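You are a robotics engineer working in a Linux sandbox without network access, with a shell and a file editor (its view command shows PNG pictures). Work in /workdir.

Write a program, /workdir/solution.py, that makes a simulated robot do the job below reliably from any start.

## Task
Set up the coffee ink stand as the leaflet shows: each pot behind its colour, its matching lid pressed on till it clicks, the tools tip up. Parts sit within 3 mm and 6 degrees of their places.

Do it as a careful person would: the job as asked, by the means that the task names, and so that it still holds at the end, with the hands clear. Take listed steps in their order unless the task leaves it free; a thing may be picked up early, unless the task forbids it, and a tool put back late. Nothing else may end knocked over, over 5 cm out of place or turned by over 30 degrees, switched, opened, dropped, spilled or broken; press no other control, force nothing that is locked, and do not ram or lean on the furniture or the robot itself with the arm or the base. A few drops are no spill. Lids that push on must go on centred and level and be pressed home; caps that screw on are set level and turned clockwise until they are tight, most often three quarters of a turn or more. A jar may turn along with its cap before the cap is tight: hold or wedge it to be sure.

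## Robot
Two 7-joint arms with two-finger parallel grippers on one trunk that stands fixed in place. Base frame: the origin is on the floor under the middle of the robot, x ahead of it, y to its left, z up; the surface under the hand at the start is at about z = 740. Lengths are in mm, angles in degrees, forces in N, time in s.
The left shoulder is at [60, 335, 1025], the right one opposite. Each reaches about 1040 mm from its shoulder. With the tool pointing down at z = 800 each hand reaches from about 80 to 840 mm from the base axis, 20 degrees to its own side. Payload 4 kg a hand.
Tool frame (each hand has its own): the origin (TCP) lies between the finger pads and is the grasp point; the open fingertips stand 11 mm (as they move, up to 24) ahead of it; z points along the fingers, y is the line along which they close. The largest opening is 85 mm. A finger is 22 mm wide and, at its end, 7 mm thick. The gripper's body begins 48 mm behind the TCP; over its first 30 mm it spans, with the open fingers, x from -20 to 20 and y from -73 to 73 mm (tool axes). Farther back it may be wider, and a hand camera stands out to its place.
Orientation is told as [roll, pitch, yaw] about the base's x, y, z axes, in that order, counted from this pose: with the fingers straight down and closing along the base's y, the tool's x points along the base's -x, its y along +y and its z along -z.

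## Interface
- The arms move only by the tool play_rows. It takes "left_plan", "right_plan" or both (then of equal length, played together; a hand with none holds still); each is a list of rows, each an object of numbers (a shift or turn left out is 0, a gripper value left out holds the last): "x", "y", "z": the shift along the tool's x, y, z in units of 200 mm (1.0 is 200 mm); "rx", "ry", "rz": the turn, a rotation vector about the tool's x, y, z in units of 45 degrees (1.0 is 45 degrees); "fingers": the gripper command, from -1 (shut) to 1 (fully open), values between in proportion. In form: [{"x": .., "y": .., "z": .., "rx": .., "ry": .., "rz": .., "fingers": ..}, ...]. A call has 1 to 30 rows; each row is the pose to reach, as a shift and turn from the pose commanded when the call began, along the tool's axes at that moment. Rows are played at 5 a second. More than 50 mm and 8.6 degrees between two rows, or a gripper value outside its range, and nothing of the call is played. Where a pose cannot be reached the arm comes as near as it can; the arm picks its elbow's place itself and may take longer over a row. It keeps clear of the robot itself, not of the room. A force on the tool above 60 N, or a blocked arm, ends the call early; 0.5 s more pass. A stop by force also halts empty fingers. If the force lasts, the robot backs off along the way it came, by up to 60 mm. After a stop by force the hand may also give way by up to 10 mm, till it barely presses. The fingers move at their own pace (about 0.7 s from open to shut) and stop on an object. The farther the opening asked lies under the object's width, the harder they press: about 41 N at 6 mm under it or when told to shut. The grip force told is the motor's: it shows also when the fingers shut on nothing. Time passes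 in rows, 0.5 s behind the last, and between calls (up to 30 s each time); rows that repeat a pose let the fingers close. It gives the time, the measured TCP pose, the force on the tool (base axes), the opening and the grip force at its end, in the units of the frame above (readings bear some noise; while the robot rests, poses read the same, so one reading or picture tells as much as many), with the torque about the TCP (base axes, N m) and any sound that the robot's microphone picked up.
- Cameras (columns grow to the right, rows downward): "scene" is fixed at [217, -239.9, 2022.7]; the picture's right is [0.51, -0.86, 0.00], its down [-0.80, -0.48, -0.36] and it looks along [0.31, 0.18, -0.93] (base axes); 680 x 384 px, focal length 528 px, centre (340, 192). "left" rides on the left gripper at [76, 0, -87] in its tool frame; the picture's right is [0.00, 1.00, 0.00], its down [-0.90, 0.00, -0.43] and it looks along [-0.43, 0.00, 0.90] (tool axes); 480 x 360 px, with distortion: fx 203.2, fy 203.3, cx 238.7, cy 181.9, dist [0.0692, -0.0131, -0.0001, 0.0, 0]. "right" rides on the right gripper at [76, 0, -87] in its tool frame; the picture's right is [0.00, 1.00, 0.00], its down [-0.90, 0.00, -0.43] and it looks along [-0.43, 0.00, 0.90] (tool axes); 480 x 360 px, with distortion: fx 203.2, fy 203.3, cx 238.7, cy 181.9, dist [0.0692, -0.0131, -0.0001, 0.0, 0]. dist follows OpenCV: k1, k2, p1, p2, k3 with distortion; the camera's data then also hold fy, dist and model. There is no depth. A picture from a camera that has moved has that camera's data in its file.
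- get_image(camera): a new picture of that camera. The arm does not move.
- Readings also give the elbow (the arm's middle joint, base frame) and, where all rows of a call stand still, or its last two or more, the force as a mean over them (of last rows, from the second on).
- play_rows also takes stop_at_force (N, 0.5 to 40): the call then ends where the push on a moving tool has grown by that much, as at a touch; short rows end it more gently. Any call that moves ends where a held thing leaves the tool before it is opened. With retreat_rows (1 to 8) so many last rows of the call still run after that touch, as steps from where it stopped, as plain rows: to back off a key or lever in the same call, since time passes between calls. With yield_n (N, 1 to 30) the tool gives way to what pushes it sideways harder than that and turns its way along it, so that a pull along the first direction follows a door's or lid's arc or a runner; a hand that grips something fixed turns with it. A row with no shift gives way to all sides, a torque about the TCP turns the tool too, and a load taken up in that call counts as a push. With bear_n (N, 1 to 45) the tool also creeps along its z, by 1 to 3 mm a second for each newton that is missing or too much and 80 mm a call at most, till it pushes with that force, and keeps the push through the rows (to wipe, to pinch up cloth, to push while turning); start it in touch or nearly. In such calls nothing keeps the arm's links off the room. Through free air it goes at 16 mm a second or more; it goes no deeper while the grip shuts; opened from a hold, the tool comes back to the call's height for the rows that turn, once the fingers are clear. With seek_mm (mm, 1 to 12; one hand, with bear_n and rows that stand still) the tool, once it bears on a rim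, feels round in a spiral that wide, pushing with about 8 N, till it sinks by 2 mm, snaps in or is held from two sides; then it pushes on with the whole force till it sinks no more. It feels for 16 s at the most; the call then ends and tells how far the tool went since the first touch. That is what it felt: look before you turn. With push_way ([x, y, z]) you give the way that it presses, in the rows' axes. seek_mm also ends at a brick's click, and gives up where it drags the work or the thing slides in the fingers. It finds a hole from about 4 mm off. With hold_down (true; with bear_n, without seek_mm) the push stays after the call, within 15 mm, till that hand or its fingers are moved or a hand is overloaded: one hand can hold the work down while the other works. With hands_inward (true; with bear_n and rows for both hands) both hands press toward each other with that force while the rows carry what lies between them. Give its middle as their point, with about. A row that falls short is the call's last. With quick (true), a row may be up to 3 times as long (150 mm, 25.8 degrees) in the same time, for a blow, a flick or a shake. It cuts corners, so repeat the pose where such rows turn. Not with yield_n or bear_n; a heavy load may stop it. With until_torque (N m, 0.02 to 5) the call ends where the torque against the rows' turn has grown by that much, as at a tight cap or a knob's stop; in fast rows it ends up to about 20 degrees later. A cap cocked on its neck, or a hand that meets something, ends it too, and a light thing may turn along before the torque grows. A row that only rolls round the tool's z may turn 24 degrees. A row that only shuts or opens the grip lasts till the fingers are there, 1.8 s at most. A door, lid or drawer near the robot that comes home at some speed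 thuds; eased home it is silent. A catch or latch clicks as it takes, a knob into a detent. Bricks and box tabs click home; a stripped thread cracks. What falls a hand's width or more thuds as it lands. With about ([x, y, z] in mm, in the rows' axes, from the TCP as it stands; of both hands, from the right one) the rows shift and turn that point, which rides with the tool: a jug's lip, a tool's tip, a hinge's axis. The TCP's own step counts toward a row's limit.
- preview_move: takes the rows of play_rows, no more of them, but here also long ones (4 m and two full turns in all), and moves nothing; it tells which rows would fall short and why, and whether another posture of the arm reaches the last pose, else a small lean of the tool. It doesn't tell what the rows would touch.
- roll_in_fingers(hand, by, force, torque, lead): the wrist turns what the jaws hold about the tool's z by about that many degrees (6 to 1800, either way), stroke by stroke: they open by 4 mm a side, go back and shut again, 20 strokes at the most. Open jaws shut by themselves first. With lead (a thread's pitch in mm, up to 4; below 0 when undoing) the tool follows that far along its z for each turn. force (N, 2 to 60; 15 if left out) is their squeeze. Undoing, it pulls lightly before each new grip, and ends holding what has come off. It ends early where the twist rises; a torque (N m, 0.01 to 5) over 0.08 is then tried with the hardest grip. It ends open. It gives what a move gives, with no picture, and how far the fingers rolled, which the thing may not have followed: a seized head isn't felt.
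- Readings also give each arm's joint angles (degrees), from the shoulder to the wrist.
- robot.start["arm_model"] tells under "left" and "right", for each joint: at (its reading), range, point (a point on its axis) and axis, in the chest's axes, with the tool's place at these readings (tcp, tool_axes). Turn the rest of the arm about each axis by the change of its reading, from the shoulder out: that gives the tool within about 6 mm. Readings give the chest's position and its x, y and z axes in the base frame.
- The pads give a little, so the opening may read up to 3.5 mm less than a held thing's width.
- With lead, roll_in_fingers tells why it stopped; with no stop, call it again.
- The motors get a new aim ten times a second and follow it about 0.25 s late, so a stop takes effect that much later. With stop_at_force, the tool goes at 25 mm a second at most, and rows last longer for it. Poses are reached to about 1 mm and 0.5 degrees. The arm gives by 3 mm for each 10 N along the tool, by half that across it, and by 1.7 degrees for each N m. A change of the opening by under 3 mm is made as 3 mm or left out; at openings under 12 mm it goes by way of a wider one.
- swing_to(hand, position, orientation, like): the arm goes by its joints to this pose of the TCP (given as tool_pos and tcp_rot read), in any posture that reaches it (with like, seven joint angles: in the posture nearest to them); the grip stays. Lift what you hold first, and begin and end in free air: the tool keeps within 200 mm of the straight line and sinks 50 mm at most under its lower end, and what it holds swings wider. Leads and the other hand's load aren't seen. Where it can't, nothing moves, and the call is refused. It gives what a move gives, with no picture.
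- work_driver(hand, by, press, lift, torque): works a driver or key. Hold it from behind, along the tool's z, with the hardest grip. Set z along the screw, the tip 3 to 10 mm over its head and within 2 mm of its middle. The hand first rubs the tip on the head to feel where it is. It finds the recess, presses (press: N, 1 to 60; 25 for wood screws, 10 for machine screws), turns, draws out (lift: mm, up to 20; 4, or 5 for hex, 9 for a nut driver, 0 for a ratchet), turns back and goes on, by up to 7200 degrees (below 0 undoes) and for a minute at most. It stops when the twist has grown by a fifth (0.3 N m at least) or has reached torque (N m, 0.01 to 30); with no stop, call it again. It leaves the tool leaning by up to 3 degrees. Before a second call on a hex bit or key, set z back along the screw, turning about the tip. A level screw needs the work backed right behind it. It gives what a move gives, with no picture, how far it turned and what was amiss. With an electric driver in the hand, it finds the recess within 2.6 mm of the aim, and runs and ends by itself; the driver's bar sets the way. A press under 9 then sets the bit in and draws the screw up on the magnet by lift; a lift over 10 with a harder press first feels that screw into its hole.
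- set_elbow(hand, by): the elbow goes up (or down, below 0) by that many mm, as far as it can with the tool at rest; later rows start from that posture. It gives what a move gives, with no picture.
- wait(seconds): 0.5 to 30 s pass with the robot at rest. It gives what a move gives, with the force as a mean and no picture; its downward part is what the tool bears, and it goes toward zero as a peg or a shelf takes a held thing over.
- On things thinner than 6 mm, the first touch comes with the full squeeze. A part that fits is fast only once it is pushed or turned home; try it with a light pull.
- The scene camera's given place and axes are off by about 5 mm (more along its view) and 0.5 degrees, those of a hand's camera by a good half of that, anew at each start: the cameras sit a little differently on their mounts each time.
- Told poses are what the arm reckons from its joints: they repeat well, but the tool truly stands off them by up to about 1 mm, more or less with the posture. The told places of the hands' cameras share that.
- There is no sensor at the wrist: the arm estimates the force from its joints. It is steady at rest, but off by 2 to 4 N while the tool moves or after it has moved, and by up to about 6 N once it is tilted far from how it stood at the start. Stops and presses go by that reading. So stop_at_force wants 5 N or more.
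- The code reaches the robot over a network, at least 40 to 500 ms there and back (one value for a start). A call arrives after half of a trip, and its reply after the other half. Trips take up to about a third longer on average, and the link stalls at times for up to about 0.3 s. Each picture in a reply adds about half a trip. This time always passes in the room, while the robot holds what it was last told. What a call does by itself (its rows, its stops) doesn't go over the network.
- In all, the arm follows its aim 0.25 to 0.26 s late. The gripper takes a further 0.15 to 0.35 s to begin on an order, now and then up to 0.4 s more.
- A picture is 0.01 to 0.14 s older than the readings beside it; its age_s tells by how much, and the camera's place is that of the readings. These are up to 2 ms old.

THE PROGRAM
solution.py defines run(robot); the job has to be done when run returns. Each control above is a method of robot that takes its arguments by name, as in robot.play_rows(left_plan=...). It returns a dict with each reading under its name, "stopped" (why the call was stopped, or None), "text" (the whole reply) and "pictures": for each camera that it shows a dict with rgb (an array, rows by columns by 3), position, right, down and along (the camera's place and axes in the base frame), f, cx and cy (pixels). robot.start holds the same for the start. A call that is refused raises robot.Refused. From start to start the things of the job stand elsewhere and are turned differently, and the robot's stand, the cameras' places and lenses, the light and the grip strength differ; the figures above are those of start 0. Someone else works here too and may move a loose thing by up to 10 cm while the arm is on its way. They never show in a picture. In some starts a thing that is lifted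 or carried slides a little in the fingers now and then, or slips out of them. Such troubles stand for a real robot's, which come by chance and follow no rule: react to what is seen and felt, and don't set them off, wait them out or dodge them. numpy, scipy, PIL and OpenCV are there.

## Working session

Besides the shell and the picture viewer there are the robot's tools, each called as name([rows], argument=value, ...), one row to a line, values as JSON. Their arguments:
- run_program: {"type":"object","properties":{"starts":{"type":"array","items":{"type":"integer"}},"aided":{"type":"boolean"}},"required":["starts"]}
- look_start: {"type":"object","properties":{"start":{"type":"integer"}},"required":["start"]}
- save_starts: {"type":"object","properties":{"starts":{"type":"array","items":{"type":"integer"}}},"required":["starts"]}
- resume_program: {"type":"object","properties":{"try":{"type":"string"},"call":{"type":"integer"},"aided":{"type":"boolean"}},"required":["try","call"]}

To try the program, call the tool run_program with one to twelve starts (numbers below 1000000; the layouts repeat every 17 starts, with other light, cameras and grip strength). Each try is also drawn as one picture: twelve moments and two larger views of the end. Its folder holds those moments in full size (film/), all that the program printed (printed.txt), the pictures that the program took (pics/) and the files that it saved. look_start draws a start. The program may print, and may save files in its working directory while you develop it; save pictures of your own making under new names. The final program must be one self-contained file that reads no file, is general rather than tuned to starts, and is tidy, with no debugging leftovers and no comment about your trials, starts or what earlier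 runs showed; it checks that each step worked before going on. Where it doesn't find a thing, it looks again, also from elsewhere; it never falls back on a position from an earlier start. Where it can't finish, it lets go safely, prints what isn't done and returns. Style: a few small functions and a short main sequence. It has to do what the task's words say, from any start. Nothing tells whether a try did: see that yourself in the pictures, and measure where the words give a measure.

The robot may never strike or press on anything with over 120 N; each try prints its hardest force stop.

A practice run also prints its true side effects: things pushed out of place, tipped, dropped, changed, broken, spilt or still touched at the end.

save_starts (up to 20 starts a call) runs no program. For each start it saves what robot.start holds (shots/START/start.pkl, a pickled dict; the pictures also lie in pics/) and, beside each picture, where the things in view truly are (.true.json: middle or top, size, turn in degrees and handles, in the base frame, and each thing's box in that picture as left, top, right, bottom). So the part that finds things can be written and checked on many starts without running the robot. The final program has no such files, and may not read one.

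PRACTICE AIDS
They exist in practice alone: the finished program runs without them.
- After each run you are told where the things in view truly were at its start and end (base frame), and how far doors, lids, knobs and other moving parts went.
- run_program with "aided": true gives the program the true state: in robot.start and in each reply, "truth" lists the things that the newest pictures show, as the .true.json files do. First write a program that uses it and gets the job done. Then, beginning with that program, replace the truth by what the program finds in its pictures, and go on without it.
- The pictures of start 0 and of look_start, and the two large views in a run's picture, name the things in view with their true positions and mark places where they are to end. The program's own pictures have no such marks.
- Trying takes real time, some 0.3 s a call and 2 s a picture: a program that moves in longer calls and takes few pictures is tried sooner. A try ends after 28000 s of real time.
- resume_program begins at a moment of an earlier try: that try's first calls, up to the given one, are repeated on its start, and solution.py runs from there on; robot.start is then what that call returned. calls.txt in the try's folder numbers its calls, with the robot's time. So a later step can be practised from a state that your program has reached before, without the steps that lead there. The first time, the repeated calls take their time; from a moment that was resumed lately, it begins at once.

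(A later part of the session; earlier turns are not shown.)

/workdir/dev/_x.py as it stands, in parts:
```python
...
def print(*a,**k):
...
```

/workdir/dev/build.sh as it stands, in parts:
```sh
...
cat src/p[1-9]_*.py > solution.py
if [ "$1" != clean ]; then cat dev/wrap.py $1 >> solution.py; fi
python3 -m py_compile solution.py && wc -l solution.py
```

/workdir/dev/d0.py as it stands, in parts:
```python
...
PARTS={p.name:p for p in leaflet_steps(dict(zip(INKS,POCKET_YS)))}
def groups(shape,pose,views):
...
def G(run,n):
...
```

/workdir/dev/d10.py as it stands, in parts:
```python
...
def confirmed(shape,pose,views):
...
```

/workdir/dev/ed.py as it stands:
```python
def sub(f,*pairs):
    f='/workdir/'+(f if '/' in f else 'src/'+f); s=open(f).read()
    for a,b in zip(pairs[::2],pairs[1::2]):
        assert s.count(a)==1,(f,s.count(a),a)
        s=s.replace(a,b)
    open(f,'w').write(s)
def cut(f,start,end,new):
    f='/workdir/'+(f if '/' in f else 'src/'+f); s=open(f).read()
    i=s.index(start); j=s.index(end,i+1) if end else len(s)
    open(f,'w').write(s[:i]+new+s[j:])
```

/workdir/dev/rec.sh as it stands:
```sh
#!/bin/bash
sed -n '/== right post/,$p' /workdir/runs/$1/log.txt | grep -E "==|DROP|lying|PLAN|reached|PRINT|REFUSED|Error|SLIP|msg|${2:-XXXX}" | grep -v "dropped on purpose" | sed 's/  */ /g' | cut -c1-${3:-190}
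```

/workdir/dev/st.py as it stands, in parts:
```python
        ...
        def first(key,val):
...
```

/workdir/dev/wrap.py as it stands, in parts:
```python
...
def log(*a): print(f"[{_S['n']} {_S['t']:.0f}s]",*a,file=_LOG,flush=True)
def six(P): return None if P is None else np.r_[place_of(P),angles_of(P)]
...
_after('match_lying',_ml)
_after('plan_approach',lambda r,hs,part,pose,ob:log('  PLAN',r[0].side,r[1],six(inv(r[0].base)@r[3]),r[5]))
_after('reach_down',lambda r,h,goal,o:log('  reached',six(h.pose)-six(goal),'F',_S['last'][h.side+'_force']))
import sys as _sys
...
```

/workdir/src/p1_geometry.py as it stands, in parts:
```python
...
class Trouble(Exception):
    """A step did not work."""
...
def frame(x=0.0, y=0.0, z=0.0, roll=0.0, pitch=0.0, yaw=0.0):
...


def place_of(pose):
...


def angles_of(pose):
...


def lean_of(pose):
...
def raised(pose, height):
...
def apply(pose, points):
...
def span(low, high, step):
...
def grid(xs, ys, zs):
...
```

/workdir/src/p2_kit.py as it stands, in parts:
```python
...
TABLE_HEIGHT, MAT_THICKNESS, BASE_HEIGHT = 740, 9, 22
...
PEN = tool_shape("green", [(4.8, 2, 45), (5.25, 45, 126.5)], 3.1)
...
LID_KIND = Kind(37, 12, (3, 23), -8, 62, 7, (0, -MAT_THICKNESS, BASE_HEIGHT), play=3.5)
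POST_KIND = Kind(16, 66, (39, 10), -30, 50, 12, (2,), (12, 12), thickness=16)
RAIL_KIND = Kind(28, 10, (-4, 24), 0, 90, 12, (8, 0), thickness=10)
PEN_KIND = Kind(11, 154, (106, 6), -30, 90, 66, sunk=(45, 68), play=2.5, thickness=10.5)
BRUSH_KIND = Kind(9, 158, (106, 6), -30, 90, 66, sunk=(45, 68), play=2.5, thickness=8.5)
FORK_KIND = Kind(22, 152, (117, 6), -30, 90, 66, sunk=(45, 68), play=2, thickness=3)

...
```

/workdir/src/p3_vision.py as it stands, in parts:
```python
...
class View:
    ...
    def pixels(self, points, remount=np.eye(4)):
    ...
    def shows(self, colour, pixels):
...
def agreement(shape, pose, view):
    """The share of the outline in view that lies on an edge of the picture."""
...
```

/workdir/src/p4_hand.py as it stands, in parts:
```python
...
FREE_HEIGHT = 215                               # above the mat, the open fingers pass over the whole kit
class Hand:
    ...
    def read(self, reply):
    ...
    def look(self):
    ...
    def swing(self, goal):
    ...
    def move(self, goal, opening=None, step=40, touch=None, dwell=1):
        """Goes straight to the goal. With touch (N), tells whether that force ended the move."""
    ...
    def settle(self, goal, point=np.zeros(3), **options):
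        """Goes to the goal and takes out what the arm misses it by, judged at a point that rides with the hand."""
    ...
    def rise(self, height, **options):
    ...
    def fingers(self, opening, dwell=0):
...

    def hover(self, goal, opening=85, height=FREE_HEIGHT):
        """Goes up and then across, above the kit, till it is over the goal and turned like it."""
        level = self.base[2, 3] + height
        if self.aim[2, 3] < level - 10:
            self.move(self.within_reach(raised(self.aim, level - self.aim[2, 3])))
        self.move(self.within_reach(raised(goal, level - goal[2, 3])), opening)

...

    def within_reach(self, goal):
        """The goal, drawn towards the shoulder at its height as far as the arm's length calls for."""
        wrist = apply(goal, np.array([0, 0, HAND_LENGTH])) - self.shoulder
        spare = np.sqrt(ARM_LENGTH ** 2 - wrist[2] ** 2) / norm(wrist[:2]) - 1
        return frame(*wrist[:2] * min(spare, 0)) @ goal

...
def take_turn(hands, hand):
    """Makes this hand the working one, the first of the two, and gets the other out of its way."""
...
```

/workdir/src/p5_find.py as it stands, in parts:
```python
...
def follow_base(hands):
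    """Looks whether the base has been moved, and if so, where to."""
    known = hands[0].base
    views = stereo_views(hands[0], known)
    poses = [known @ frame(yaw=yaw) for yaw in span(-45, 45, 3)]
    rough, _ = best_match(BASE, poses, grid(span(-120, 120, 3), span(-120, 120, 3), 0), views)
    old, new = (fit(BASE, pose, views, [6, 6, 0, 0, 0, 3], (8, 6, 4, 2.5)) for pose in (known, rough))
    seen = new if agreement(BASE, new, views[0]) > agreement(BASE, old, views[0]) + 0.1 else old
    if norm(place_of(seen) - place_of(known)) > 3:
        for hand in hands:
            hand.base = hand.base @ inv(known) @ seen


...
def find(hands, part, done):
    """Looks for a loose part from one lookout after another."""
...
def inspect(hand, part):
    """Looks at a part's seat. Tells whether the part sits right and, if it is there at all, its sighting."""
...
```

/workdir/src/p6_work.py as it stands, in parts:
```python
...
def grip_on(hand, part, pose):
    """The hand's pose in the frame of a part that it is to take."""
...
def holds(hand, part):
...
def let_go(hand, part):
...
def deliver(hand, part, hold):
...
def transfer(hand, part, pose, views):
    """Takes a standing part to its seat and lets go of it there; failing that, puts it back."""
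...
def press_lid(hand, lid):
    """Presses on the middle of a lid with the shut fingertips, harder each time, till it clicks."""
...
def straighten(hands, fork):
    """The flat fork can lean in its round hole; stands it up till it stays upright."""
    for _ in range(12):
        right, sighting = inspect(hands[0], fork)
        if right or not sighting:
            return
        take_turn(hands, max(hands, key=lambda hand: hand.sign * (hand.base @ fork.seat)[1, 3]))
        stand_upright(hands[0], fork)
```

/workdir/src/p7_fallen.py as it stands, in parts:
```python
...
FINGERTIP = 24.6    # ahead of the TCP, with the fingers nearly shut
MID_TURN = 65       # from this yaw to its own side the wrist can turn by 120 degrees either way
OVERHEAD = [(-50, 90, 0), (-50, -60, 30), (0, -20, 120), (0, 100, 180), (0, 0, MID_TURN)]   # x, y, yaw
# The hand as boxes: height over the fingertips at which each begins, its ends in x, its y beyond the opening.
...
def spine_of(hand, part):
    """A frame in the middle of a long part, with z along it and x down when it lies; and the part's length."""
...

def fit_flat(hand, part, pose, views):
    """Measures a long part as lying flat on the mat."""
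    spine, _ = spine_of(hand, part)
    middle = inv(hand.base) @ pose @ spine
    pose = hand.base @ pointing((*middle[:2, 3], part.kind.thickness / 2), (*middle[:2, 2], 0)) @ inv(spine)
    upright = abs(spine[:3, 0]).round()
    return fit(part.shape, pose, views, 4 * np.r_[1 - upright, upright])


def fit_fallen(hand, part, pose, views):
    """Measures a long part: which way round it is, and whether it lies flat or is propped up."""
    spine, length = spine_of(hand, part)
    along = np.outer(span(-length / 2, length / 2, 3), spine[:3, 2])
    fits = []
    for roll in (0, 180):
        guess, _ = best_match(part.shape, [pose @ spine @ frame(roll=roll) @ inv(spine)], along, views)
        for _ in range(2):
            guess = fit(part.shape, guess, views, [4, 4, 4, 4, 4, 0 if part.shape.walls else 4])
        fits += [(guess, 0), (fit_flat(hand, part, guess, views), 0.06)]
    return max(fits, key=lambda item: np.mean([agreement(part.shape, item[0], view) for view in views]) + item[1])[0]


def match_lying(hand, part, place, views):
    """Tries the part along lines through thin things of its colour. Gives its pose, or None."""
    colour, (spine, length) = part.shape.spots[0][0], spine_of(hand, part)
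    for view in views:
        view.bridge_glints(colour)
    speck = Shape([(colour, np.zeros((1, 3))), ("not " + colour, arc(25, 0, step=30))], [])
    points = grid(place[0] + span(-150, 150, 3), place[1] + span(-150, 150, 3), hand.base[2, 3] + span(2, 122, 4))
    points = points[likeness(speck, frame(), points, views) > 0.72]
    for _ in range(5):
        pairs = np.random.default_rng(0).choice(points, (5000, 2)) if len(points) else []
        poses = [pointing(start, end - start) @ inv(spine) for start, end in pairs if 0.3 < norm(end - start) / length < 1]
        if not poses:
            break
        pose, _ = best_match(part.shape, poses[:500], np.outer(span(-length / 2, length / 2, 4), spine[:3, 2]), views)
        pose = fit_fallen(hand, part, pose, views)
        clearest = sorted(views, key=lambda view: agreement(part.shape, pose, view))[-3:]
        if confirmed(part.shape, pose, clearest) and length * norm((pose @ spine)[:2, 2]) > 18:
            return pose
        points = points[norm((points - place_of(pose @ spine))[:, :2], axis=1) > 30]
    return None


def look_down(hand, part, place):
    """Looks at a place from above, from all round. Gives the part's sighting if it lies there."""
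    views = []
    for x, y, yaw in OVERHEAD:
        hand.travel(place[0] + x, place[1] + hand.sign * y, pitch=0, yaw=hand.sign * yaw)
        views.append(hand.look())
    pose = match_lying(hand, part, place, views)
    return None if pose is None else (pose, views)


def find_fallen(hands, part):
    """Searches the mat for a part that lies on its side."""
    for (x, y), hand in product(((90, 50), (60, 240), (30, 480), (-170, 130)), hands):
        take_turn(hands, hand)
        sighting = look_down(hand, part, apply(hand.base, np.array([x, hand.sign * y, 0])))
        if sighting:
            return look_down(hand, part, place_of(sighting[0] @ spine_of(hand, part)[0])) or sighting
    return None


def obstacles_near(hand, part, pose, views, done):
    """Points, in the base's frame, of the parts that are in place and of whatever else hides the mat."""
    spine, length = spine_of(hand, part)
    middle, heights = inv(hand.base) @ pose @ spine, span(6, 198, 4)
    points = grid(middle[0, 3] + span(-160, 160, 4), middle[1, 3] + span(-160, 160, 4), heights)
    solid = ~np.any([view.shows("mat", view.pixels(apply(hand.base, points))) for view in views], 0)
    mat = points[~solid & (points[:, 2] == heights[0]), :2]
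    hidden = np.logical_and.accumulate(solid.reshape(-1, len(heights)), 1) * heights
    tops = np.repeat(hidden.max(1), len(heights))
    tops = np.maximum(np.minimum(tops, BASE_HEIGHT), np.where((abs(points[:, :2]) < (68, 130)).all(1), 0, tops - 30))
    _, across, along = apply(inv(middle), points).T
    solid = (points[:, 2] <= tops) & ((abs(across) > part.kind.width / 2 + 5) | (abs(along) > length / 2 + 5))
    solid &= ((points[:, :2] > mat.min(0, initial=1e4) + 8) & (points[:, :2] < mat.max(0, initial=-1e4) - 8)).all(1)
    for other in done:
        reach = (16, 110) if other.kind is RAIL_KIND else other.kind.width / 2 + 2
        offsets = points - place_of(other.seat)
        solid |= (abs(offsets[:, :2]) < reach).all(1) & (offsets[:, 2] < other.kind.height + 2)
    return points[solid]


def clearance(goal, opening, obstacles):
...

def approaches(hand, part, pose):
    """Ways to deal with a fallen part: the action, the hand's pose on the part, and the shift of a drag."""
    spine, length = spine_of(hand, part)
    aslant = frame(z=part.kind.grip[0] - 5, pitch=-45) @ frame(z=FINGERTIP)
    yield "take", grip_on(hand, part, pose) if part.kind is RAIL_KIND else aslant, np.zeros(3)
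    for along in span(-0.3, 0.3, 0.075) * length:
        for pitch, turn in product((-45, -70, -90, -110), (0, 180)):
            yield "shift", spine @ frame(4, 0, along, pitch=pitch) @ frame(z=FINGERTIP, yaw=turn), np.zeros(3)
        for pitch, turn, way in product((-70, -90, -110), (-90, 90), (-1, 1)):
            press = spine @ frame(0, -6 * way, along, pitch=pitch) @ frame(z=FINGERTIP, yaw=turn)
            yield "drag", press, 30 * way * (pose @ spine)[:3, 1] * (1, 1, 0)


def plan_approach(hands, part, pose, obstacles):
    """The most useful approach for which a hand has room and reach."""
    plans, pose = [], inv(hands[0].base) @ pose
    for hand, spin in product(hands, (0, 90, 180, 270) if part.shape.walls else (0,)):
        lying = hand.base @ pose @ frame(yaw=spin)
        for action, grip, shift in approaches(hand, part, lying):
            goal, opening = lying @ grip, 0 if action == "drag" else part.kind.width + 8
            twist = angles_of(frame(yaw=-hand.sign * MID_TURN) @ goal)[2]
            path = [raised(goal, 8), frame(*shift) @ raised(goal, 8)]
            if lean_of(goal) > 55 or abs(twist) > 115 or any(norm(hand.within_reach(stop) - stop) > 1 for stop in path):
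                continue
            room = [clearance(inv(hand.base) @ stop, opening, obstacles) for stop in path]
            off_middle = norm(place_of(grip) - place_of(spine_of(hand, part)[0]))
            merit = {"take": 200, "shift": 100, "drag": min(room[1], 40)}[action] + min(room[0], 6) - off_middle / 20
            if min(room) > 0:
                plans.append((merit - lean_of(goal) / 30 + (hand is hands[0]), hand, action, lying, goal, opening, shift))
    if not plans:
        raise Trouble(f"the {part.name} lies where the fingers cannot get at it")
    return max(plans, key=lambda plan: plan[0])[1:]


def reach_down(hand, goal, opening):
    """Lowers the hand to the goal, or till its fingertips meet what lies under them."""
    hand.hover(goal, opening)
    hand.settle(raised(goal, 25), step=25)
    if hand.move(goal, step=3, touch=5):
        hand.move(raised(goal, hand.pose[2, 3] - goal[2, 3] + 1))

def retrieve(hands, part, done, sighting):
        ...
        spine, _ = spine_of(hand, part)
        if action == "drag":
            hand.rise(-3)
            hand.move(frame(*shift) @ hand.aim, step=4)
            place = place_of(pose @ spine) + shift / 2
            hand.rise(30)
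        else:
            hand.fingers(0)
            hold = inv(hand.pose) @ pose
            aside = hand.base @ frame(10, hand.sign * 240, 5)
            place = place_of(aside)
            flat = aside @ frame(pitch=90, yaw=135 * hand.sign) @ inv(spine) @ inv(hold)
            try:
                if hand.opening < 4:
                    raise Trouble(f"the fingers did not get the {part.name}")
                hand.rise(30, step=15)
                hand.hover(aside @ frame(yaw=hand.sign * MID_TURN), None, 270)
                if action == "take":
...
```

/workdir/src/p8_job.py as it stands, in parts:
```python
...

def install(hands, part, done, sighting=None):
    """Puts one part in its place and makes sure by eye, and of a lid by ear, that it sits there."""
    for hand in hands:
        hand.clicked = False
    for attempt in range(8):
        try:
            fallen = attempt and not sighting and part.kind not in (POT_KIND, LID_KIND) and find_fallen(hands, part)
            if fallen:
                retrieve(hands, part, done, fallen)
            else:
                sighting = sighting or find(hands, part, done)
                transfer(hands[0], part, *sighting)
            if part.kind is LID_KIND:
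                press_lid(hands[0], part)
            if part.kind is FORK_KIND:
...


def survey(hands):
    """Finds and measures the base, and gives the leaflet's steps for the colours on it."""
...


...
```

```bash
cd /workdir/dev; cat > /tmp/e.py <<'EOF'
exec(open('/workdir/dev/ed.py').read())
cut('p4_hand.py','    def hover(','    def within_reach','''    def above(self, pose, height):
        return self.within_reach(raised(pose, self.base[2, 3] + height - pose[2, 3]))

    def travel(self, x, y, pitch=-25, yaw=0):
        """Goes up and then, with open fingers, across to a place above the kit."""
        if self.aim[2, 3] < self.base[2, 3] + FREE_HEIGHT - 10:
            self.move(self.above(self.aim, FREE_HEIGHT))
        self.move(self.above(frame(x, y, pitch=pitch, yaw=yaw), FREE_HEIGHT), opening=85)

    def swing_over(self, goal):
        """Goes up and then to above the goal by the joints, so that a wide turn does not wind up the wrist."""
        self.move(self.above(self.aim, FREE_HEIGHT + 50))
        self.swing(self.above(goal, FREE_HEIGHT + 50))

''')
sub('p7_fallen.py','MID_TURN = 65       # from this yaw to its own side the wrist can turn by 120 degrees either way\n','','(0, 0, MID_TURN)]','(0, 0, 65)]',
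'''        fits += [(guess, 0), (fit_flat(hand, part, guess, views), 0.06)]
    return max(fits, key=lambda item: np.mean([agreement(part.shape, item[0], view) for view in views]) + item[1])[0]
''','''        fits += [(guess, 0), (fit_flat(hand, part, guess, views), 0.15)]

    def merit(guess, bonus):
        axis = apply(guess @ spine, grid(0, 0, span(-length / 2, length / 2, 3)))
        return bonus + np.mean([agreement(part.shape, guess, view) + view.shows("not mat", view.pixels(axis)).mean()
                                for view in views])

    return max(fits, key=lambda candidate: merit(*candidate))[0]
''','''        if confirmed(part.shape, pose, clearest) and length * norm((pose @ spine)[:2, 2]) > 18:
''','''        standing = abs(lean_of(pose @ spine) - 90) > (60 if part.kind is POST_KIND else 84)
        if confirmed(part.shape, pose, clearest) and not standing:
''','''    views = []
    for x, y, yaw in OVERHEAD:''','''    hand.swing_over(frame(*place, yaw=hand.sign * 30))
    views = []
    for x, y, yaw in OVERHEAD:''','(-50, 90, 0), (-50, -60, 30)','(-50, 90, 10), (-50, -60, 30)','(30, 480)','(60, 430)')
cut('p7_fallen.py','def approaches',None,'''def approaches(hand, part, pose):
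    """Ways to deal with a fallen part, each as an action and the hand's pose in the part's frame."""
    spine, length = spine_of(hand, part)
    if lies_flat(hand, part, pose) or lean_of(pose @ spine) < 60:
        aslant = frame(z=part.kind.grip[0] - 5, pitch=-45) @ frame(z=FINGERTIP)
        yield "take", grip_on(hand, part, pose) if part.kind is RAIL_KIND else aslant
    for along in span(-0.3, 0.3, 0.075) * length:
        for pitch, turn in product((-45, -70, -90, -110), (0, 180)):
            yield "shift", spine @ frame(4, 0, along, pitch=pitch) @ frame(z=FINGERTIP, yaw=turn)
        for pitch, turn in product((-70, -90, -110), (-90, 90)):
            yield "drag", spine @ frame(z=along, pitch=pitch) @ frame(z=FINGERTIP, yaw=turn)


def symmetries(part):
    spins = [frame(yaw=spin) for spin in ((0, 90, 180, 270) if part.shape.walls else (0,))]
    return spins + [frame(z=part.kind.height, roll=180) @ spin for spin in spins if part.kind is POST_KIND]


def plan_approach(hands, part, pose, obstacles):
    """The most useful approach for which a hand has room and reach: hand, action, the part's pose, grip."""
    plans = []
    for hand, symmetry in product(hands, symmetries(part)):
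        lying = hand.base @ inv(hands[0].base) @ pose @ symmetry
        for action, grip in approaches(hand, part, lying):
            goal = raised(lying @ grip, 8)
            twist = angles_of(frame(yaw=-hand.sign * 90) @ goal)[2]
            if lean_of(goal) > 55 or abs(twist) > 105 or not np.allclose(hand.within_reach(goal), goal):
                continue
            room = clearance(inv(hand.base) @ goal, 0 if action == "drag" else part.kind.width + 8, obstacles)
            awkward = norm(place_of(grip) - place_of(spine_of(hand, part)[0])) / 20 + (lean_of(goal) + abs(twist)) / 40
            if room > 0:
                merit = {"take": 200, "shift": 100, "drag": 0}[action] + min(room, 6) + (hand is hands[0]) - awkward
                plans.append((merit, hand, action, lying, grip))
    if not plans:
        raise Trouble(f"the {part.name} lies where the fingers cannot get at it")
    return max(plans, key=lambda plan: plan[0])[1:]


def reach_down(hand, goal):
    """Lowers the hand to the goal, or till it meets what lies under it."""
    if hand.move(goal, step=3, touch=5):
        hand.move(raised(goal, hand.pose[2, 3] - goal[2, 3] + 0.5))


def drag(hand, part, pose, grip, obstacles):
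    """Presses on the part with shut fingers and draws it sideways, away from its nearest neighbour."""
    spine, length = spine_of(hand, part)
    _, across, along = apply(inv(pose @ spine) @ hand.base, obstacles).T
    away = -np.sign(min(across[abs(along) < length / 2], key=abs, default=1)) * (pose @ spine)[:2, 1]
    goal = frame(*-6 * away) @ pose @ grip
    hand.move(raised(goal, 40), opening=0)
    reach_down(hand, goal)
    hand.rise(-3)
    hand.move(frame(*30 * away) @ hand.aim, step=4, touch=15)
    hand.rise(30)
    return place_of(frame(*20 * away) @ pose @ spine)


def pinch(hand, part, pose, grip):
    """Grips a fallen part, lifts it free and gives its pose in the hand's frame."""
    hand.move(raised(pose @ grip, 40), opening=part.kind.width + 22)
    if lies_flat(hand, part, pose):
        pose = fit_flat(hand, part, pose, [hand.look()])
    hand.settle(raised(pose @ grip, 35), opening=part.kind.width + 8)
    reach_down(hand, pose @ grip)
    hand.fingers(0)
    if hand.opening < 4:
        raise Trouble(f"the fingers did not get the {part.name}")
    hold, middle = inv(hand.pose) @ pose, pose @ spine_of(hand, part)[0]
    way_out = middle[:3, 2] * np.sign(middle[2, 2]) * 70 if abs(middle[2, 2]) > 0.75 else (0, 0, 30)
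    hand.move(hand.within_reach(frame(*way_out) @ hand.aim), step=15)
    return hold


def lay_by(hand):
    """A place beside the stand that is free once the pots and lids are on it."""
    return hand.base @ frame(10, hand.sign * 240, 4)


def lying_aside(hand, part, hold):
    """The hand's pose at which the held part lies in the lay-by, its tip towards the shoulder if the wrist allows."""
    grip = inv(hold @ spine_of(hand, part)[0])
    return lay_by(hand) @ frame(pitch=90, yaw=hand.sign * (120 if grip[1, 1] > 0 else 215)) @ grip


def lay_aside(hand, part, hold):
    goal = lying_aside(hand, part, hold)
    hand.swing_over(goal)
    hand.move(raised(goal, 40))
    reach_down(hand, goal)
    let_go(hand, part)
    return place_of(lay_by(hand))


def retrieve(hands, part, done, sighting):
    """Takes a fallen part to its seat. Where it lies awkwardly, drags it clear or lays it in the open first."""
    for _ in range(10):
        obstacles = obstacles_near(hands[0], part, *sighting, done)
        hand, action, pose, grip = plan_approach(hands, part, sighting[0], obstacles)
        take_turn(hands, hand)
        hand.swing_over(pose @ grip)
        hold = None if action == "drag" else pinch(hand, part, pose, grip)
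        if action == "take":
            try:
                hand.swing_over(lying_aside(hand, part, hold))
                hand.swing_over(lay_by(hand) @ inv(hold))
                deliver(hand, part, hold)
                return let_go(hand, part)
            except Trouble:
                if not holds(hand, part):
                    raise
        place = drag(hand, part, pose, grip, obstacles) if action == "drag" else lay_aside(hand, part, hold)
        sighting = look_down(hand, part, place)
        if not sighting:
            break
    raise Trouble(f"the {part.name} could not be taken up")


''')
sub('p5_find.py','''    known = hands[0].base
    views''','''    known = hands[0].base
    hands[0].swing_over(known)
    views''')
sub('dev/wrap.py',"six(inv(r[0].base)@r[3]),r[5]))","six(inv(r[0].base)@r[2]@r[3])))","lambda r,h,goal,o:log('  reached',six(h.pose)-six(goal),","lambda r,h,goal:log('  reached',place_of(h.pose)-place_of(goal),")
EOF
python3 /tmp/e.py; python3 - <<'EOF'
exec(open('/workdir/dev/ed.py').read())
sub('p7_fallen.py','def fit_flat','''def lies_flat(hand, part, pose):
    middle = inv(hand.base) @ pose @ spine_of(hand, part)[0]
    return abs(middle[2, 3] - part.kind.thickness / 2) < 3 and abs(lean_of(middle) - 90) < 3


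def fit_flat''')
EOF
./build.sh dev/_x.py; export OMP_NUM_THREADS=1; python3 d10.py 029_start18 | grep -v post
```

```text
1266 solution.py
18 1142 rail [-0.6  0.7 -0.2] 0.2 0 3s 1.0+0.85/0
18 1152 rail [-0.5  0.7 -0.2] 0.2 0 3s 0.99+0.85/0
18 1184 rail [-0.3  1.3 -0.2] 0.2 0 3s 1.0+1.0/0
18 1267 pen [-5.  27.  -1.1] 89.9 90 2s 0.88+0.92/90
18 1277 pen [-4.  27.1 -1.1] 89.9 90 3s 0.79+0.81/90
18 1298 pen MISS 0.62+0.58/90 0.62+0.57/90 0.62+0.57/90
18 1320 pen MISS 0.65+0.65/90 0.65+0.65/90 0.65+0.65/90
18 1331 pen [-3.4 27.9 -1.1] 90.0 90 1s 0.71+0.92/90
18 1342 pen MISS 0.72+0.71/90 0.59+0.75/90
18 1702 pen MISS 0.36+0.0/90
18 1712 pen MISS 0.3+0.0/90 0.3+0.0/90 0.3+0.0/90
18 1800 brush [-2.  -0.3 -1. ] 90.0 90 2s 0.71+1.0/90
18 1810 brush [-2.2 -0.4 -1. ] 90.0 90 3s 0.76+1.0/90
18 1838 brush [-0.4 -0.9 -1.2] 90.0 90 2s 0.92+1.0/90
18 1927 brush [-1.8 -0.5  0.7] 10.6 11 1s 0.84+0.76/11
18 1938 brush [-0.5  0.3  0.2] 10.4 11 2s 0.82+0.78/10
```

run_program(starts=[17,18,20], aided=true)

```text
start 17: the program ran to its end; ended at 2455 s after 1456 calls; force stops 0; side effects: none; picture: runs/030_start17/film.png
truly, at the start (base frame, mm): pale coffee ink pot middle [615.0, 170.0, 768.0], turned -90.0 degrees; light coffee ink pot middle [535.0, 90.0, 768.0], turned -90.0 degrees; strong coffee ink pot middle [535.0, 170.0, 768.0], turned -90.0 degrees; dark coffee ink pot middle [596.0, 83.0, 768.0], turned 35.0 degrees; rail post middle [695.0, 80.0, 784.0], turned -90.0 degrees; rail post middle [695.0, 20.0, 784.0], turned -90.0 degrees; tool rail middle [760.0, 50.0, 762.0], turned -90.0 degrees; inking fork middle [695.0, -290.0, 825.0], turned -90.0 degrees; wash brush middle [695.0, -220.0, 828.0], turned -90.0 degrees; dip pen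 middle [695.0, -160.0, 826.0], turned -90.0 degrees; pot lid middle [535.0, -370.0, 755.0], turned -90.0 degrees; pot lid middle [615.0, -370.0, 755.0], turned -90.0 degrees; pot lid middle [615.0, -290.0, 755.0], turned -90.0 degrees; pot lid middle [535.0, -290.0, 755.0], turned -90.0 degrees; ink stand base middle [565.0, -100.0, 760.0], turned -90.0 degrees; ink stand project board middle [635.0, -100.0, 764.0], turned -90.0 degrees
truly, at the end (base frame, mm): pale coffee ink pot middle [542.0, -17.0, 776.0], turned -90.0 degrees; light coffee ink pot middle [541.0, -73.0, 776.0], turned -89.0 degrees; strong coffee ink pot middle [542.0, -127.0, 776.0], turned -90.0 degrees; dark coffee ink pot middle [542.0, -182.0, 776.0], turned 34.0 degrees; rail post middle [576.0, -242.0, 757.0], turned 47.0 degrees; rail post middle [599.0, -192.0, 792.0], turned -90.0 degrees; tool rail middle [760.0, 50.0, 762.0], turned -90.0 degrees; inking fork middle [695.0, -290.0, 825.0], turned -90.0 degrees; wash brush middle [695.0, -220.0, 828.0], turned -90.0 degrees; dip pen middle [695.0, -160.0, 826.0], turned -90.0 degrees; pot lid middle [542.0, -17.0, 794.0], turned -81.0 degrees; pot lid middle [541.0, -73.0, 794.0], turned -97.0 degrees; pot lid middle [542.0, -127.0, 794.0], turned -90.0 degrees; pot lid middle [542.0, -182.0, 794.0], turned -90.0 degrees; ink stand base middle [565.0, -100.0, 760.0], turned -90.0 degrees; ink stand project board middle [635.0, -100.0, 764.0], turned -90.0 degrees
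Stopped: a move of the left arm was refused.
The left hand could not be parked: the left arm fell short (out of reach).
Not in place: left post, rail, pen, brush, fork.

start 18: the program ran to its end; ended at 2706 s after 1531 calls; force stops 0; side effects: none; picture: runs/030_start18/film.png
truly, at the start (base frame, mm): pale coffee ink pot middle [615.0, 270.0, 768.0], turned -90.0 degrees; light coffee ink pot middle [549.0, 190.0, 768.0], turned 165.0 degrees; strong coffee ink pot middle [535.0, 270.0, 768.0], turned -90.0 degrees; dark coffee ink pot middle [630.0, 209.0, 768.0], turned -56.0 degrees; rail post middle [695.0, 180.0, 784.0], turned -90.0 degrees; rail post middle [695.0, 120.0, 784.0], turned -90.0 degrees; tool rail middle [760.0, 150.0, 762.0], turned -90.0 degrees; inking fork middle [695.0, -190.0, 825.0], turned -90.0 degrees; wash brush middle [695.0, -120.0, 828.0], turned -90.0 degrees; dip pen middle [695.0, -60.0, 826.0], turned -90.0 degrees; pot lid middle [535.0, -270.0, 755.0], turned -90.0 degrees; pot lid middle [615.0, -270.0, 755.0], turned -90.0 degrees; pot lid middle [615.0, -190.0, 755.0], turned -90.0 degrees; pot lid middle [535.0, -190.0, 755.0], turned -90.0 degrees; ink stand base middle [565.0, 0.0, 760.0], turned -90.0 degrees; ink stand project board middle [635.0, 0.0, 764.0], turned -90.0 degrees
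truly, at the end (base frame, mm): pale coffee ink pot middle [541.0, 83.0, 776.0], turned -90.0 degrees; light coffee ink pot middle [542.0, 28.0, 776.0], turned 165.0 degrees; strong coffee ink pot middle [541.0, -28.0, 776.0], turned -90.0 degrees; dark coffee ink pot middle [542.0, -82.0, 776.0], turned -58.0 degrees; rail post middle [695.0, 180.0, 784.0], turned -90.0 degrees; rail post middle [636.0, 53.0, 757.0], turned -1.0 degrees; tool rail middle [760.0, 150.0, 762.0], turned -90.0 degrees; inking fork middle [695.0, -190.0, 825.0], turned -90.0 degrees; wash brush middle [695.0, -120.0, 828.0], turned -90.0 degrees; dip pen middle [695.0, -60.0, 826.0], turned -90.0 degrees; pot lid middle [541.0, 83.0, 794.0], turned -90.0 degrees; pot lid middle [542.0, 28.0, 794.0], turned -90.0 degrees; pot lid middle [541.0, -28.0, 794.0], turned -90.0 degrees; pot lid middle [542.0, -82.0, 794.0], turned -90.0 degrees; yellow t-shirt middle [669.0, -533.0, 774.0], its own corners (two of the hem, then the upper outer ends) [[738.0, -533.0, 742.0], [681.0, -533.0, 741.0], [641.0, -439.0, 741.0], [728.0, -615.0, 745.0]], the middle of its top edge [578.0, -527.0, 741.0], 21% lying open; ink stand base middle [566.0, 0.0, 760.0], turned -90.0 degrees
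Stopped: the right post could not be put in its place.
Not in place: right post, left post, rail, pen, brush, fork.

start 20: the program ran to its end; ended at 1702 s after 1230 calls; force stops 0; side effects: none; picture: runs/030_start20/film.png
truly, at the start (base frame, mm): pale coffee ink pot middle [615.0, 120.0, 768.0], turned -90.0 degrees; light coffee ink pot middle [516.0, 54.0, 768.0], turned 113.0 degrees; strong coffee ink pot middle [535.0, 120.0, 768.0], turned -90.0 degrees; dark coffee ink pot middle [610.0, 54.0, 768.0], turned -118.0 degrees; rail post middle [695.0, 30.0, 784.0], turned -90.0 degrees; rail post middle [695.0, -30.0, 784.0], turned -90.0 degrees; tool rail middle [760.0, 0.0, 762.0], turned -90.0 degrees; inking fork middle [695.0, -340.0, 825.0], turned -90.0 degrees; wash brush middle [695.0, -270.0, 828.0], turned -90.0 degrees; dip pen middle [695.0, -210.0, 826.0], turned -90.0 degrees; pot lid middle [535.0, -420.0, 755.0], turned -90.0 degrees; pot lid middle [615.0, -420.0, 755.0], turned -90.0 degrees; pot lid middle [615.0, -340.0, 755.0], turned -90.0 degrees; pot lid middle [535.0, -340.0, 755.0], turned -90.0 degrees; ink stand base middle [565.0, -150.0, 760.0], turned -90.0 degrees; ink stand project board middle [635.0, -150.0, 764.0], turned -90.0 degrees
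truly, at the end (base frame, mm): pale coffee ink pot middle [541.0, -68.0, 776.0], turned -90.0 degrees; light coffee ink pot middle [542.0, -123.0, 776.0], turned 115.0 degrees; strong coffee ink pot middle [542.0, -178.0, 776.0], turned -90.0 degrees; dark coffee ink pot middle [542.0, -233.0, 776.0], turned -117.0 degrees; rail post middle [599.0, -243.0, 792.0], turned -91.0 degrees; rail post middle [600.0, -59.0, 792.0], turned -91.0 degrees; tool rail middle [599.0, -151.0, 818.0], turned -90.0 degrees; inking fork middle [695.0, -340.0, 825.0], turned -90.0 degrees; wash brush middle [654.0, -73.0, 754.0], turned -3.0 degrees; dip pen middle [599.0, -199.0, 834.0], turned -90.0 degrees; pot lid middle [541.0, -68.0, 794.0], turned -90.0 degrees; pot lid middle [542.0, -123.0, 794.0], turned -90.0 degrees; pot lid middle [542.0, -178.0, 794.0], turned -89.0 degrees; pot lid middle [542.0, -233.0, 794.0], turned -90.0 degrees; yellow t-shirt middle [669.0, -683.0, 774.0], its own corners (two of the hem, then the upper outer ends) [[738.0, -683.0, 742.0], [681.0, -683.0, 741.0], [641.0, -589.0, 741.0], [728.0, -765.0, 745.0]], the middle of its top edge [578.0, -677.0, 741.0], 21% lying open; ink stand base middle [565.0, -150.0, 760.0], turned -90.0 degrees
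Stopped: the left arm fell short (stopped in row 3 (left hand): the held thing left the tool).
Not in place: brush, fork.
```

```bash
cd /workdir; f(){ echo "--- $1"; dev/rec.sh $1 "down" 210 | grep -v "no truth" | awk '{k=$3$4$6$7$8$9; if($3=="lying" && k==p) next; p=k; print}' | head -$2; }; f 030_start17 30; f 030_start18 16; f 030_start20 40
```

```text
--- 030_start17
[385 470s] == right post
[420 513s] DROP at [ 45.5 -92.4 118.5]
[562 774s] PRINT right post: the right post is no longer where it was; looking again
[715 1054s] down 7 False [ 0.3 -0.3 -0.5] F [-0.9, 0.6, 3.1]
[722 1064s] == left post
[789 1138s] PRINT left post: the left post was not found; looking again
[815 1173s] lying right 807 true [ -5. -487.7 -4.2] tilt 90 yaw -88.0
[828 1204s] lying left 820 true [ -4.4 -486.7 1.2] tilt 90 yaw -88.0
[841 1233s] lying right 833 true [ -5. -487.7 -4.2] tilt 90 yaw -88.0
[854 1260s] lying left 846 true [ -4.4 -486.7 1.2] tilt 90 yaw -88.0
[867 1288s] lying right 859 true [ -5. -487.7 -4.2] tilt 90 yaw -88.0 err [0.6 0.8 6.2] lean 86.7 head -180
[879 1310s] PLAN right shift [ -2.9 -486.9 22.5 -0. -3.9 -179.4]
[884 1332s] reached [ 0.2 -0.7 0.5] F [1.4, -0.5, 2.7]
[885 1333s] PRINT left post: the fingers did not get the left post; looking again
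[911 1374s] lying right 903 true [ -5. -488.7 -4.2] tilt 90 yaw -90.0
[924 1404s] lying left 916 true [ -4.4 -487.7 1.2] tilt 90 yaw -90.0
[937 1433s] lying right 929 true [ -5. -488.7 -4.2] tilt 90 yaw -90.0
[950 1459s] lying left 942 true [ -4.4 -487.7 1.2] tilt 90 yaw -90.0
[963 1487s] lying right 955 true [ -5. -488.7 -4.2] tilt 90 yaw -90.0 err [0.5 0.6 5.3] lean 86.8 head 179
[975 1508s] PLAN right shift [ -3. -488.1 21.7 -0.1 3.8 -1.3]
[983 1530s] reached [ 1.2 -0.2 0.1] F [1.5, -0.9, 1.9]
[984 1532s] msg right [564.9, -588.3, 780.2] ['stopped in row 1 (right hand): the held thing left the tool; the commanded pose is now the measured one']
[984 1532s] PRINT left post: the right arm fell short (stopped in row 1 (right hand): the held thing left the tool); looking again
[1010 1569s] lying right 1002 true [ -4. -488.7 -4.2] tilt 90 yaw -92.0
[1023 1599s] lying left 1015 true [ -3.4 -487.7 1.2] tilt 90 yaw -92.0
[1036 1628s] lying right 1028 true [ -4. -488.7 -4.2] tilt 90 yaw -92.0
[1049 1654s] lying left 1041 true [ -3.4 -487.7 1.2] tilt 90 yaw -92.0
[1062 1682s] lying right 1054 true [ -4. -488.7 -4.2] tilt 90 yaw -92.0 err [0.5 0.8 5.6] lean 85.8 head 177
[1074 1703s] PLAN right shift [ -1.6 -487.9 21.9 -0.2 4.8 -2.8]
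[1081 1725s] reached [-0.6 0. -0.6] F [0.8, -0.2, 2.4]
--- 030_start18
[376 422s] == right post
[405 457s] DROP at [ 68.1 116.2 97. ]
[436 499s] lying left 428 true [71.4 52.2 8.2] tilt 90 yaw -1.0 err [-1.3 1.1 -0.2] lean 90.0 head -93
[448 519s] PLAN left drag [ 67.6 48.1 32.6 0. 0. 171.6]
[453 537s] reached [ 0. -0.1 13.6] F [0.6, 1.7, 0.6]
[468 564s] lying left 460 true [71.4 52.2 8.2] tilt 90 yaw -1.0 err [-1.4 1. -0.2] lean 90.0 head 90
[468 564s] PLAN left drag [ 70.1 58.1 32.6 0. 0. 179.8]
[473 582s] reached [-0.3 0.3 13.5] F [-0.3, 1.2, 0.5]
[488 610s] lying left 480 true [71.4 52.2 8.2] tilt 90 yaw -1.0 err [-1.7 1. -0.2] lean 90.0 head -91
[488 610s] PLAN left drag [ 69.9 63.1 32.6 0. 0. 179. ]
[493 626s] reached [-0.3 0.2 13.6] F [-0.5, 0.9, 0.3]
[508 654s] lying left 500 true [71.4 52.2 8.2] tilt 90 yaw -1.0 err [-1.5 0.9 -0.2] lean 90.0 head 89
[508 654s] PLAN left drag [ 70. 58.1 32.6 -0. 0. 179.4]
[513 673s] reached [ 0.1 -0.5 13.8] F [-1.8, 1.6, 1.7]
[528 701s] lying left 520 true [71.4 52.2 8.2] tilt 90 yaw -1.0 err [-3.1 0.9 -0.2] lean 90.0 head 91
[528 701s] PLAN left drag [68.4 48.2 32.6 -0. 0. 1. ]
--- 030_start20
[357 400s] == right post
[389 436s] DROP at [69.3 97.4 97.1]
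[551 706s] down 7 True [-0.6 -1. 11.2] F [0.1, -2.1, -0.5]
[556 711s] down 7 True [ 1.7 -1.7 13.4] F [0.0, -1.1, -2.3]
[561 716s] down 7 True [-0.9 -0.8 1.4] F [-1.3, -0.5, -0.4]
[568 723s] == left post
[595 753s] DROP at [ 68.6 114.6 97.6]
[760 1028s] down 7 True [ 1.1 -0.9 13.1] F [0.2, -0.5, -1.2]
[765 1033s] down 7 True [ 1.9 -1. 13. ] F [-0.4, -2.1, -0.9]
[772 1041s] down 7 True [-1.1 -1.1 1.2] F [-0.6, -1.5, 0.1]
[779 1048s] == rail
[804 1082s] DROP at [ 74.4 95.2 110.2]
[835 1126s] lying left 827 true [76.8 48.1 6.1] tilt 0 yaw -90.0 err [-0.9 -0.3 -1.1] lean 0.1 head 90
[847 1146s] PLAN left drag [ 76.1 56.3 28.1 -20. 0. -0.1]
[852 1161s] reached [-0.4 -0.1 6.7] F [0.6, -1.6, -0.8]
[867 1183s] lying left 859 true [100.8 48. 6.1] tilt 0 yaw -90.0 err [-0.7 0.4 -1.1] lean 0.1 head 90
[867 1183s] PLAN right take [100.2 40. 28.3 0. 20.7 -90. ]
[875 1204s] reached [-0.1 -0.5 -0.2] F [0.3, -0.7, 3.1]
[895 1229s] down 7 True [-1.2 -1.4 12.4] F [1.1, -0.8, 1.9]
[899 1233s] down 7 True [ 1.3 -2.3 12.4] F [0.9, -1.3, 2.2]
[904 1238s] down 7 True [-1.3 -1.9 12.7] F [0.3, -1.1, 3.7]
[911 1245s] down 7 True [-0.9 -0.6 12.4] F [1.3, -1.1, 3.1]
[918 1252s] down 7 True [-0.1 -3.6 12.5] F [0.7, 0.5, 2.8]
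[923 1257s] down 7 True [ 1.4 -1.7 0.4] F [1.5, -1.1, 2.5]
[930 1266s] == pen
[953 1292s] DROP at [ 71. -52.7 201.8]
[1119 1538s] down 7 True [-0.2 0.7 -0.2] F [-1.3, -3.0, -0.1]
[1126 1546s] == brush
[1153 1577s] DROP at [ 70.5 -38.2 201.1]
[1184 1617s] lying right 1176 true [79.9 78.4 4.5] tilt 90 yaw -6.0 err [-2.3 -1.5 -0.2] lean 90.0 head 85
[1196 1636s] PLAN right drag [75.2 51.4 28.8 0. 0. -4. ]
[1201 1650s] reached [-0.2 0.7 4.1] F [-0.8, 0.5, -0.3]
[1216 1671s] lying right 1208 true [94.9 77.5 3.4] tilt 90 yaw 174.0 err [-1.5 -1.1 0.8] lean 90.0 head 85
[1216 1671s] PLAN left take [ 96.7 115.6 21.6 -0. 45. 85.2]
[1226 1694s] reached [-0.3 -0.1 11.1] F [0.8, -2.7, -1.1]
[1227 1696s] PRINT brush: the fingers did not get the brush; looking again
[1228 1697s] msg left [662.0, -34.1, 858.1] ['stopped in row 3 (left hand): the held thing left the tool; the commanded pose is now the measured one']
[1228 1697s] PRINT Stopped: the left arm fell short (stopped in row 3 (left hand): the held thing left the tool).
[1230 1702s] PRINT Not in place: brush, fork.
```

```bash
cd /workdir; dev/rec.sh 030_start17 "down" 260 | grep -v "lying.*yaw [-0-9.]*$" | tail -14; grep -n "right post" runs/030_start17/log.txt | head -4; sed -n '/DROP at \[ *45.5/,/no longer/p' runs/030_start17/log.txt | grep -v "confirm False\|lying" | cut -c1-170
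```

```text
[1363 2273s] msg left [558.5, -327.3, 1012.0] ['heard: thud', 'stopped in row 7 (left hand): the held thing left the tool; the commanded pose is now the measured one']
[1363 2273s] PRINT left post: the left arm fell short (stopped in row 7 (left hand): the held thing left the tool); looking again
[1428 2405s] lying right 1420 true [ 6.4 -233.7 4.8] tilt 90 yaw -122.0 err [2.4 0.7 3.3] lean 90.5 head 146
[1440 2425s] lying right 1432 true [ 6.4 -233.7 4.8] tilt 90 yaw -122.0 err [2.2 0.2 3.3] lean 90.5 head 146
[1440 2425s] PLAN left take [ -6.6 -223.2 25.4 0. 45. 146. ]
[1447 2445s] reached [ 0. -0.2 0.3] F [0.9, -2.0, -0.4]
[1451 2450s] REFUSED swing_to it found no way there; nothing moved
[1453 2451s] REFUSED swing_to it found no way there; nothing moved
[1453 2451s] PRINT left post: a move of the left arm was refused; looking again
[1455 2452s] REFUSED swing_to it found no way there; nothing moved
[1455 2452s] PRINT Stopped: a move of the left arm was refused.
[1456 2455s] msg left [512.5, -89.3, 992.9] ['left hand out of reach, approached as far as the arm can: row 8 (row 8: joint 7 at its end (1 is at the shoulder); short by 4.0 mm and 1.0 degrees)', 'heard: thud']
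[1456 2455s] PRINT The left hand could not be parked: the left arm fell short (out of reach).
[1456 2455s] PRINT Not in place: left post, rail, pen, brush, fork.
142:[385 470s] == right post
156:[425 521s] PRINT right post: dropped on purpose; looking again
159:[439 538s]   SEAT right post None False true-this [17.1  0.2 13.9] tilt 0
205:[562 774s] PRINT right post: the right post is no longer where it was; looking again
[420 513s]   DROP at [ 45.5 -92.4 118.5]
[425 521s] PRINT right post: dropped on purpose; looking again
[439 538s]   SEAT right post None False true-this [17.1  0.2 13.9] tilt 0
[451 555s]   confirm True [447, 449, 445] score 0.96 [693.8  18.6 751.4] [0.83, 0.87, 0.89]
[451 555s]   confirm True [445, 447, 449] score 0.99 [ 616.7 -193.7  768.7] [0.9, 0.91, 0.94]
[464 585s]   confirm True [458, 462, 460] score 0.98 [ 618.2 -192.1  774.9] [0.9, 0.9, 0.92]
[477 614s]   confirm True [477, 471, 469] score 0.99 [694.1  20.7 750.2] [0.79, 0.81, 0.89]
[490 642s]   confirm True [484, 482, 488] score 1.0 [ 618.5 -192.4  775.4] [0.91, 0.94, 0.96]
[544 754s]   match [ 643.2 -178.   754.9   -0.2] 1.0
[550 760s]   match [ 632.  -184.8  754.8   -0.2] 1.0
[554 763s]   confirm True [552, 554] score 0.85 [ 617.8 -192.   763. ] [0.76, 0.76]
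[562 774s] PRINT right post: the right post is no longer where it was; looking again
```

```bash
cd /workdir/dev; cat > /tmp/e.py <<'EOF'
exec(open('/workdir/dev/ed.py').read())
sub('p2_kit.py','50, 12, (2,), (12, 12)','50, 12, (2, BASE_HEIGHT), (12, 12)','6), -30, 90, 66, sunk=(45, 68), play=2.5, thickness=10.5','6), -30, 90, 66, (0, BASE_HEIGHT), (45, 68), play=2.5, thickness=10.5',
'66, sunk=(45, 68), play=2.5, thickness=8.5','66, (0, BASE_HEIGHT), (45, 68), play=2.5, thickness=8.5','66, sunk=(45, 68), play=2,','66, (0, BASE_HEIGHT), (45, 68), play=2,')
sub('p4_hand.py','''        self.swing(self.above(goal, FREE_HEIGHT + 50))
''','''        try:
            self.swing(self.above(goal, FREE_HEIGHT + 50))
        except Trouble:
            for stop in (frame(*place_of(goal), yaw=90 * self.sign), goal):
                self.move(self.above(stop, FREE_HEIGHT + 50))
''')
sub('p7_fallen.py','view.shows("not mat", view.pixels(axis)).mean()','0.7 * view.shows("white", view.pixels(axis)).mean()',
'''    return points[solid]
''','''    underside = middle[2, 3] - abs(middle[2, 2]) * length / 2 - part.kind.thickness / 2
    return points[solid & (points[:, 2] > underside + 3)]
''',
'''            goal = raised(lying @ grip, 8)
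''','''            goal = raised(lying @ grip, 4)
''','''            if lean_of(goal) > 55 or abs(twist) > 105 or not np.allclose(hand.within_reach(goal), goal):
''','''            reachable = np.allclose(hand.within_reach(goal), goal) and hand.sign * goal[1, 3] > -100
            if lean_of(goal) > 55 or abs(twist) > 105 or not reachable:
''','            if room > 0:','            if room > (8 if action == "take" else 0):',
'''    goal = frame(*-6 * away) @ pose @ grip
    hand.move(raised(goal, 40), opening=0)
    reach_down(hand, goal)
''','''    hand.move(raised(pose @ grip, 40), opening=0)
    reach_down(hand, raised(pose @ grip, -4))
''','''    reach_down(hand, pose @ grip)
    hand.fingers(0)
    if hand.opening < 4:
        raise''','''    middle = pose @ spine_of(hand, part)[0]
    reach_down(hand, raised(pose @ grip, -7 if abs(middle[2, 2]) < 0.3 else 0))
    hand.fingers(0)
    if hand.opening < 4:
        let_go(hand, part)
        raise''','''    hold, middle = inv(hand.pose) @ pose, pose @ spine_of(hand, part)[0]
''','''    hold = inv(hand.pose) @ pose
''','for _ in range(10):','for _ in range(12):')
cut('p8_job.py','def install','def survey','''def put_in(hands, part, done, sighting, lost):
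    """One go at getting a part into its seat, from where it was sighted or from wherever it is found."""
    fallen = lost and part.kind.thickness and find_fallen(hands, part)
    if fallen:
        retrieve(hands, part, done, fallen)
    else:
        sighting = sighting or find(hands, part, done)
        transfer(hands[0], part, *sighting)
    if part.kind is LID_KIND:
        press_lid(hands[0], part)
    if part.kind is FORK_KIND:
        straighten(hands, part)


def install(hands, part, done, sighting=None):
    """Puts one part in its place and makes sure by eye, and of a lid by ear, that it sits there."""
    for hand in hands:
        hand.clicked = False
    troubled = False
    for attempt in range(14):
        try:
            if troubled:
                follow_base(hands)
            else:
                put_in(hands, part, done, sighting, lost=attempt and not sighting)
            (right, sighting), troubled = inspect(hands[0], part), False
            if right and (part.kind is not LID_KIND or hands[0].clicked):
                return
        except Trouble as trouble:
            print(f"{part.name}: {trouble}; looking again")
            troubled = True
    raise Trouble(f"the {part.name} could not be put in its place")


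''')
EOF
python3 /tmp/e.py; ./build.sh dev/_x.py; export OMP_NUM_THREADS=1; python3 d10.py 029_start18 | grep -v "post\|rail"
```

```text
1282 solution.py
18 1267 pen [-1.2  0.7 -1.1] 90.1 90 2s 0.81+0.89/90
18 1277 pen [-0.7  1.3 -1.1] 90.1 90 2s 0.84+0.91/90
18 1298 pen MISS 0.64+0.63/90 0.64+0.63/90 0.64+0.63/90
18 1320 pen MISS 0.56+0.7/90 0.56+0.7/90 0.56+0.7/90
18 1331 pen [-0.5  2.8 -1.1] 90.0 90 1s 0.71+0.91/90
18 1342 pen [ 0.2  0.7 -1.1] 90.1 90 2s 0.74+0.87/90
18 1702 pen [-2.   0.3  1.5] 37.8 38 2s 0.95+0.92/38
18 1712 pen [-1.3  0.2  0.4] 38.0 38 2s 0.9+0.96/38
18 1800 brush [-2.  -0.3 -1. ] 90.0 90 2s 0.71+1.0/90
18 1810 brush [-2.2 -0.4 -1. ] 90.0 90 2s 0.76+1.0/90
18 1838 brush [-0.4 -0.9 -1.2] 90.0 90 2s 0.92+1.0/90
18 1927 brush [ -8.8  -1.3 -36. ] 169.3 11 1s 0.84+0.73/169
18 1938 brush [-0.5  0.3  0.2] 10.4 11 1s 0.82+0.78/10
```

```bash
cd /workdir/dev; python3 - <<'EOF'
exec(open('/workdir/dev/ed.py').read())
sub('p7_fallen.py','fits += [(guess, 0), (','fits += [(guess, 0.2 * min((guess @ spine)[2, 2], 0)), (')
EOF
cat > d9.py <<'EOF'
exec(open('d0.py').read())
h,vs,place,P=G('029_start18',1298)
R=[]; _f=fit_fallen
def fit_fallen(*a):
    r=_f(*a); R.append(r); print(six(a[2]@frame(z=77)),lean_of(a[2]),six(r@frame(z=77)),[round(agreement(PEN,r,v),2) for v in vs],groups(PEN,r,vs)); return r
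match_lying(h,PARTS['pen'],place,vs)
EOF
python3 d9.py | head -2
```

```text
[ 632.46 -101.25  755.43    0.     86.03   98.97] 86.0347882519924 [ 632.09 -128.39  753.88 -170.26   89.93  109.71] [np.float64(0.64), np.float64(0.49), np.float64(0.73), np.float64(0.6), np.float64(0.74)] [('green', [0.36, 0.26, 0.57, 0.43, 0.52]), ('not green', [1.0, 1.0, 0.76, 0.69, 0.67])]
[ 632.32 -100.83  754.81  -97.13   90.      0.  ] 90.0 [ 632.1  -128.4   753.88 -170.3    89.93  109.71] [np.float64(0.64), np.float64(0.48), np.float64(0.72), np.float64(0.61), np.float64(0.73)] [('green', [0.36, 0.26, 0.57, 0.43, 0.52]), ('not green', [1.0, 1.0, 0.76, 0.69, 0.69])]/workdir/dev/d9.py:5: UserWarning: Gimbal lock detected. Setting third angle to zero since it is not possible to uniquely determine all angles.
  r=_f(*a); R.append(r); print(six(a[2]@frame(z=77)),lean_of(a[2]),six(r@frame(z=77)),[round(agreement(PEN,r,v),2) for v in vs],groups(PEN,r,vs)); return r
```

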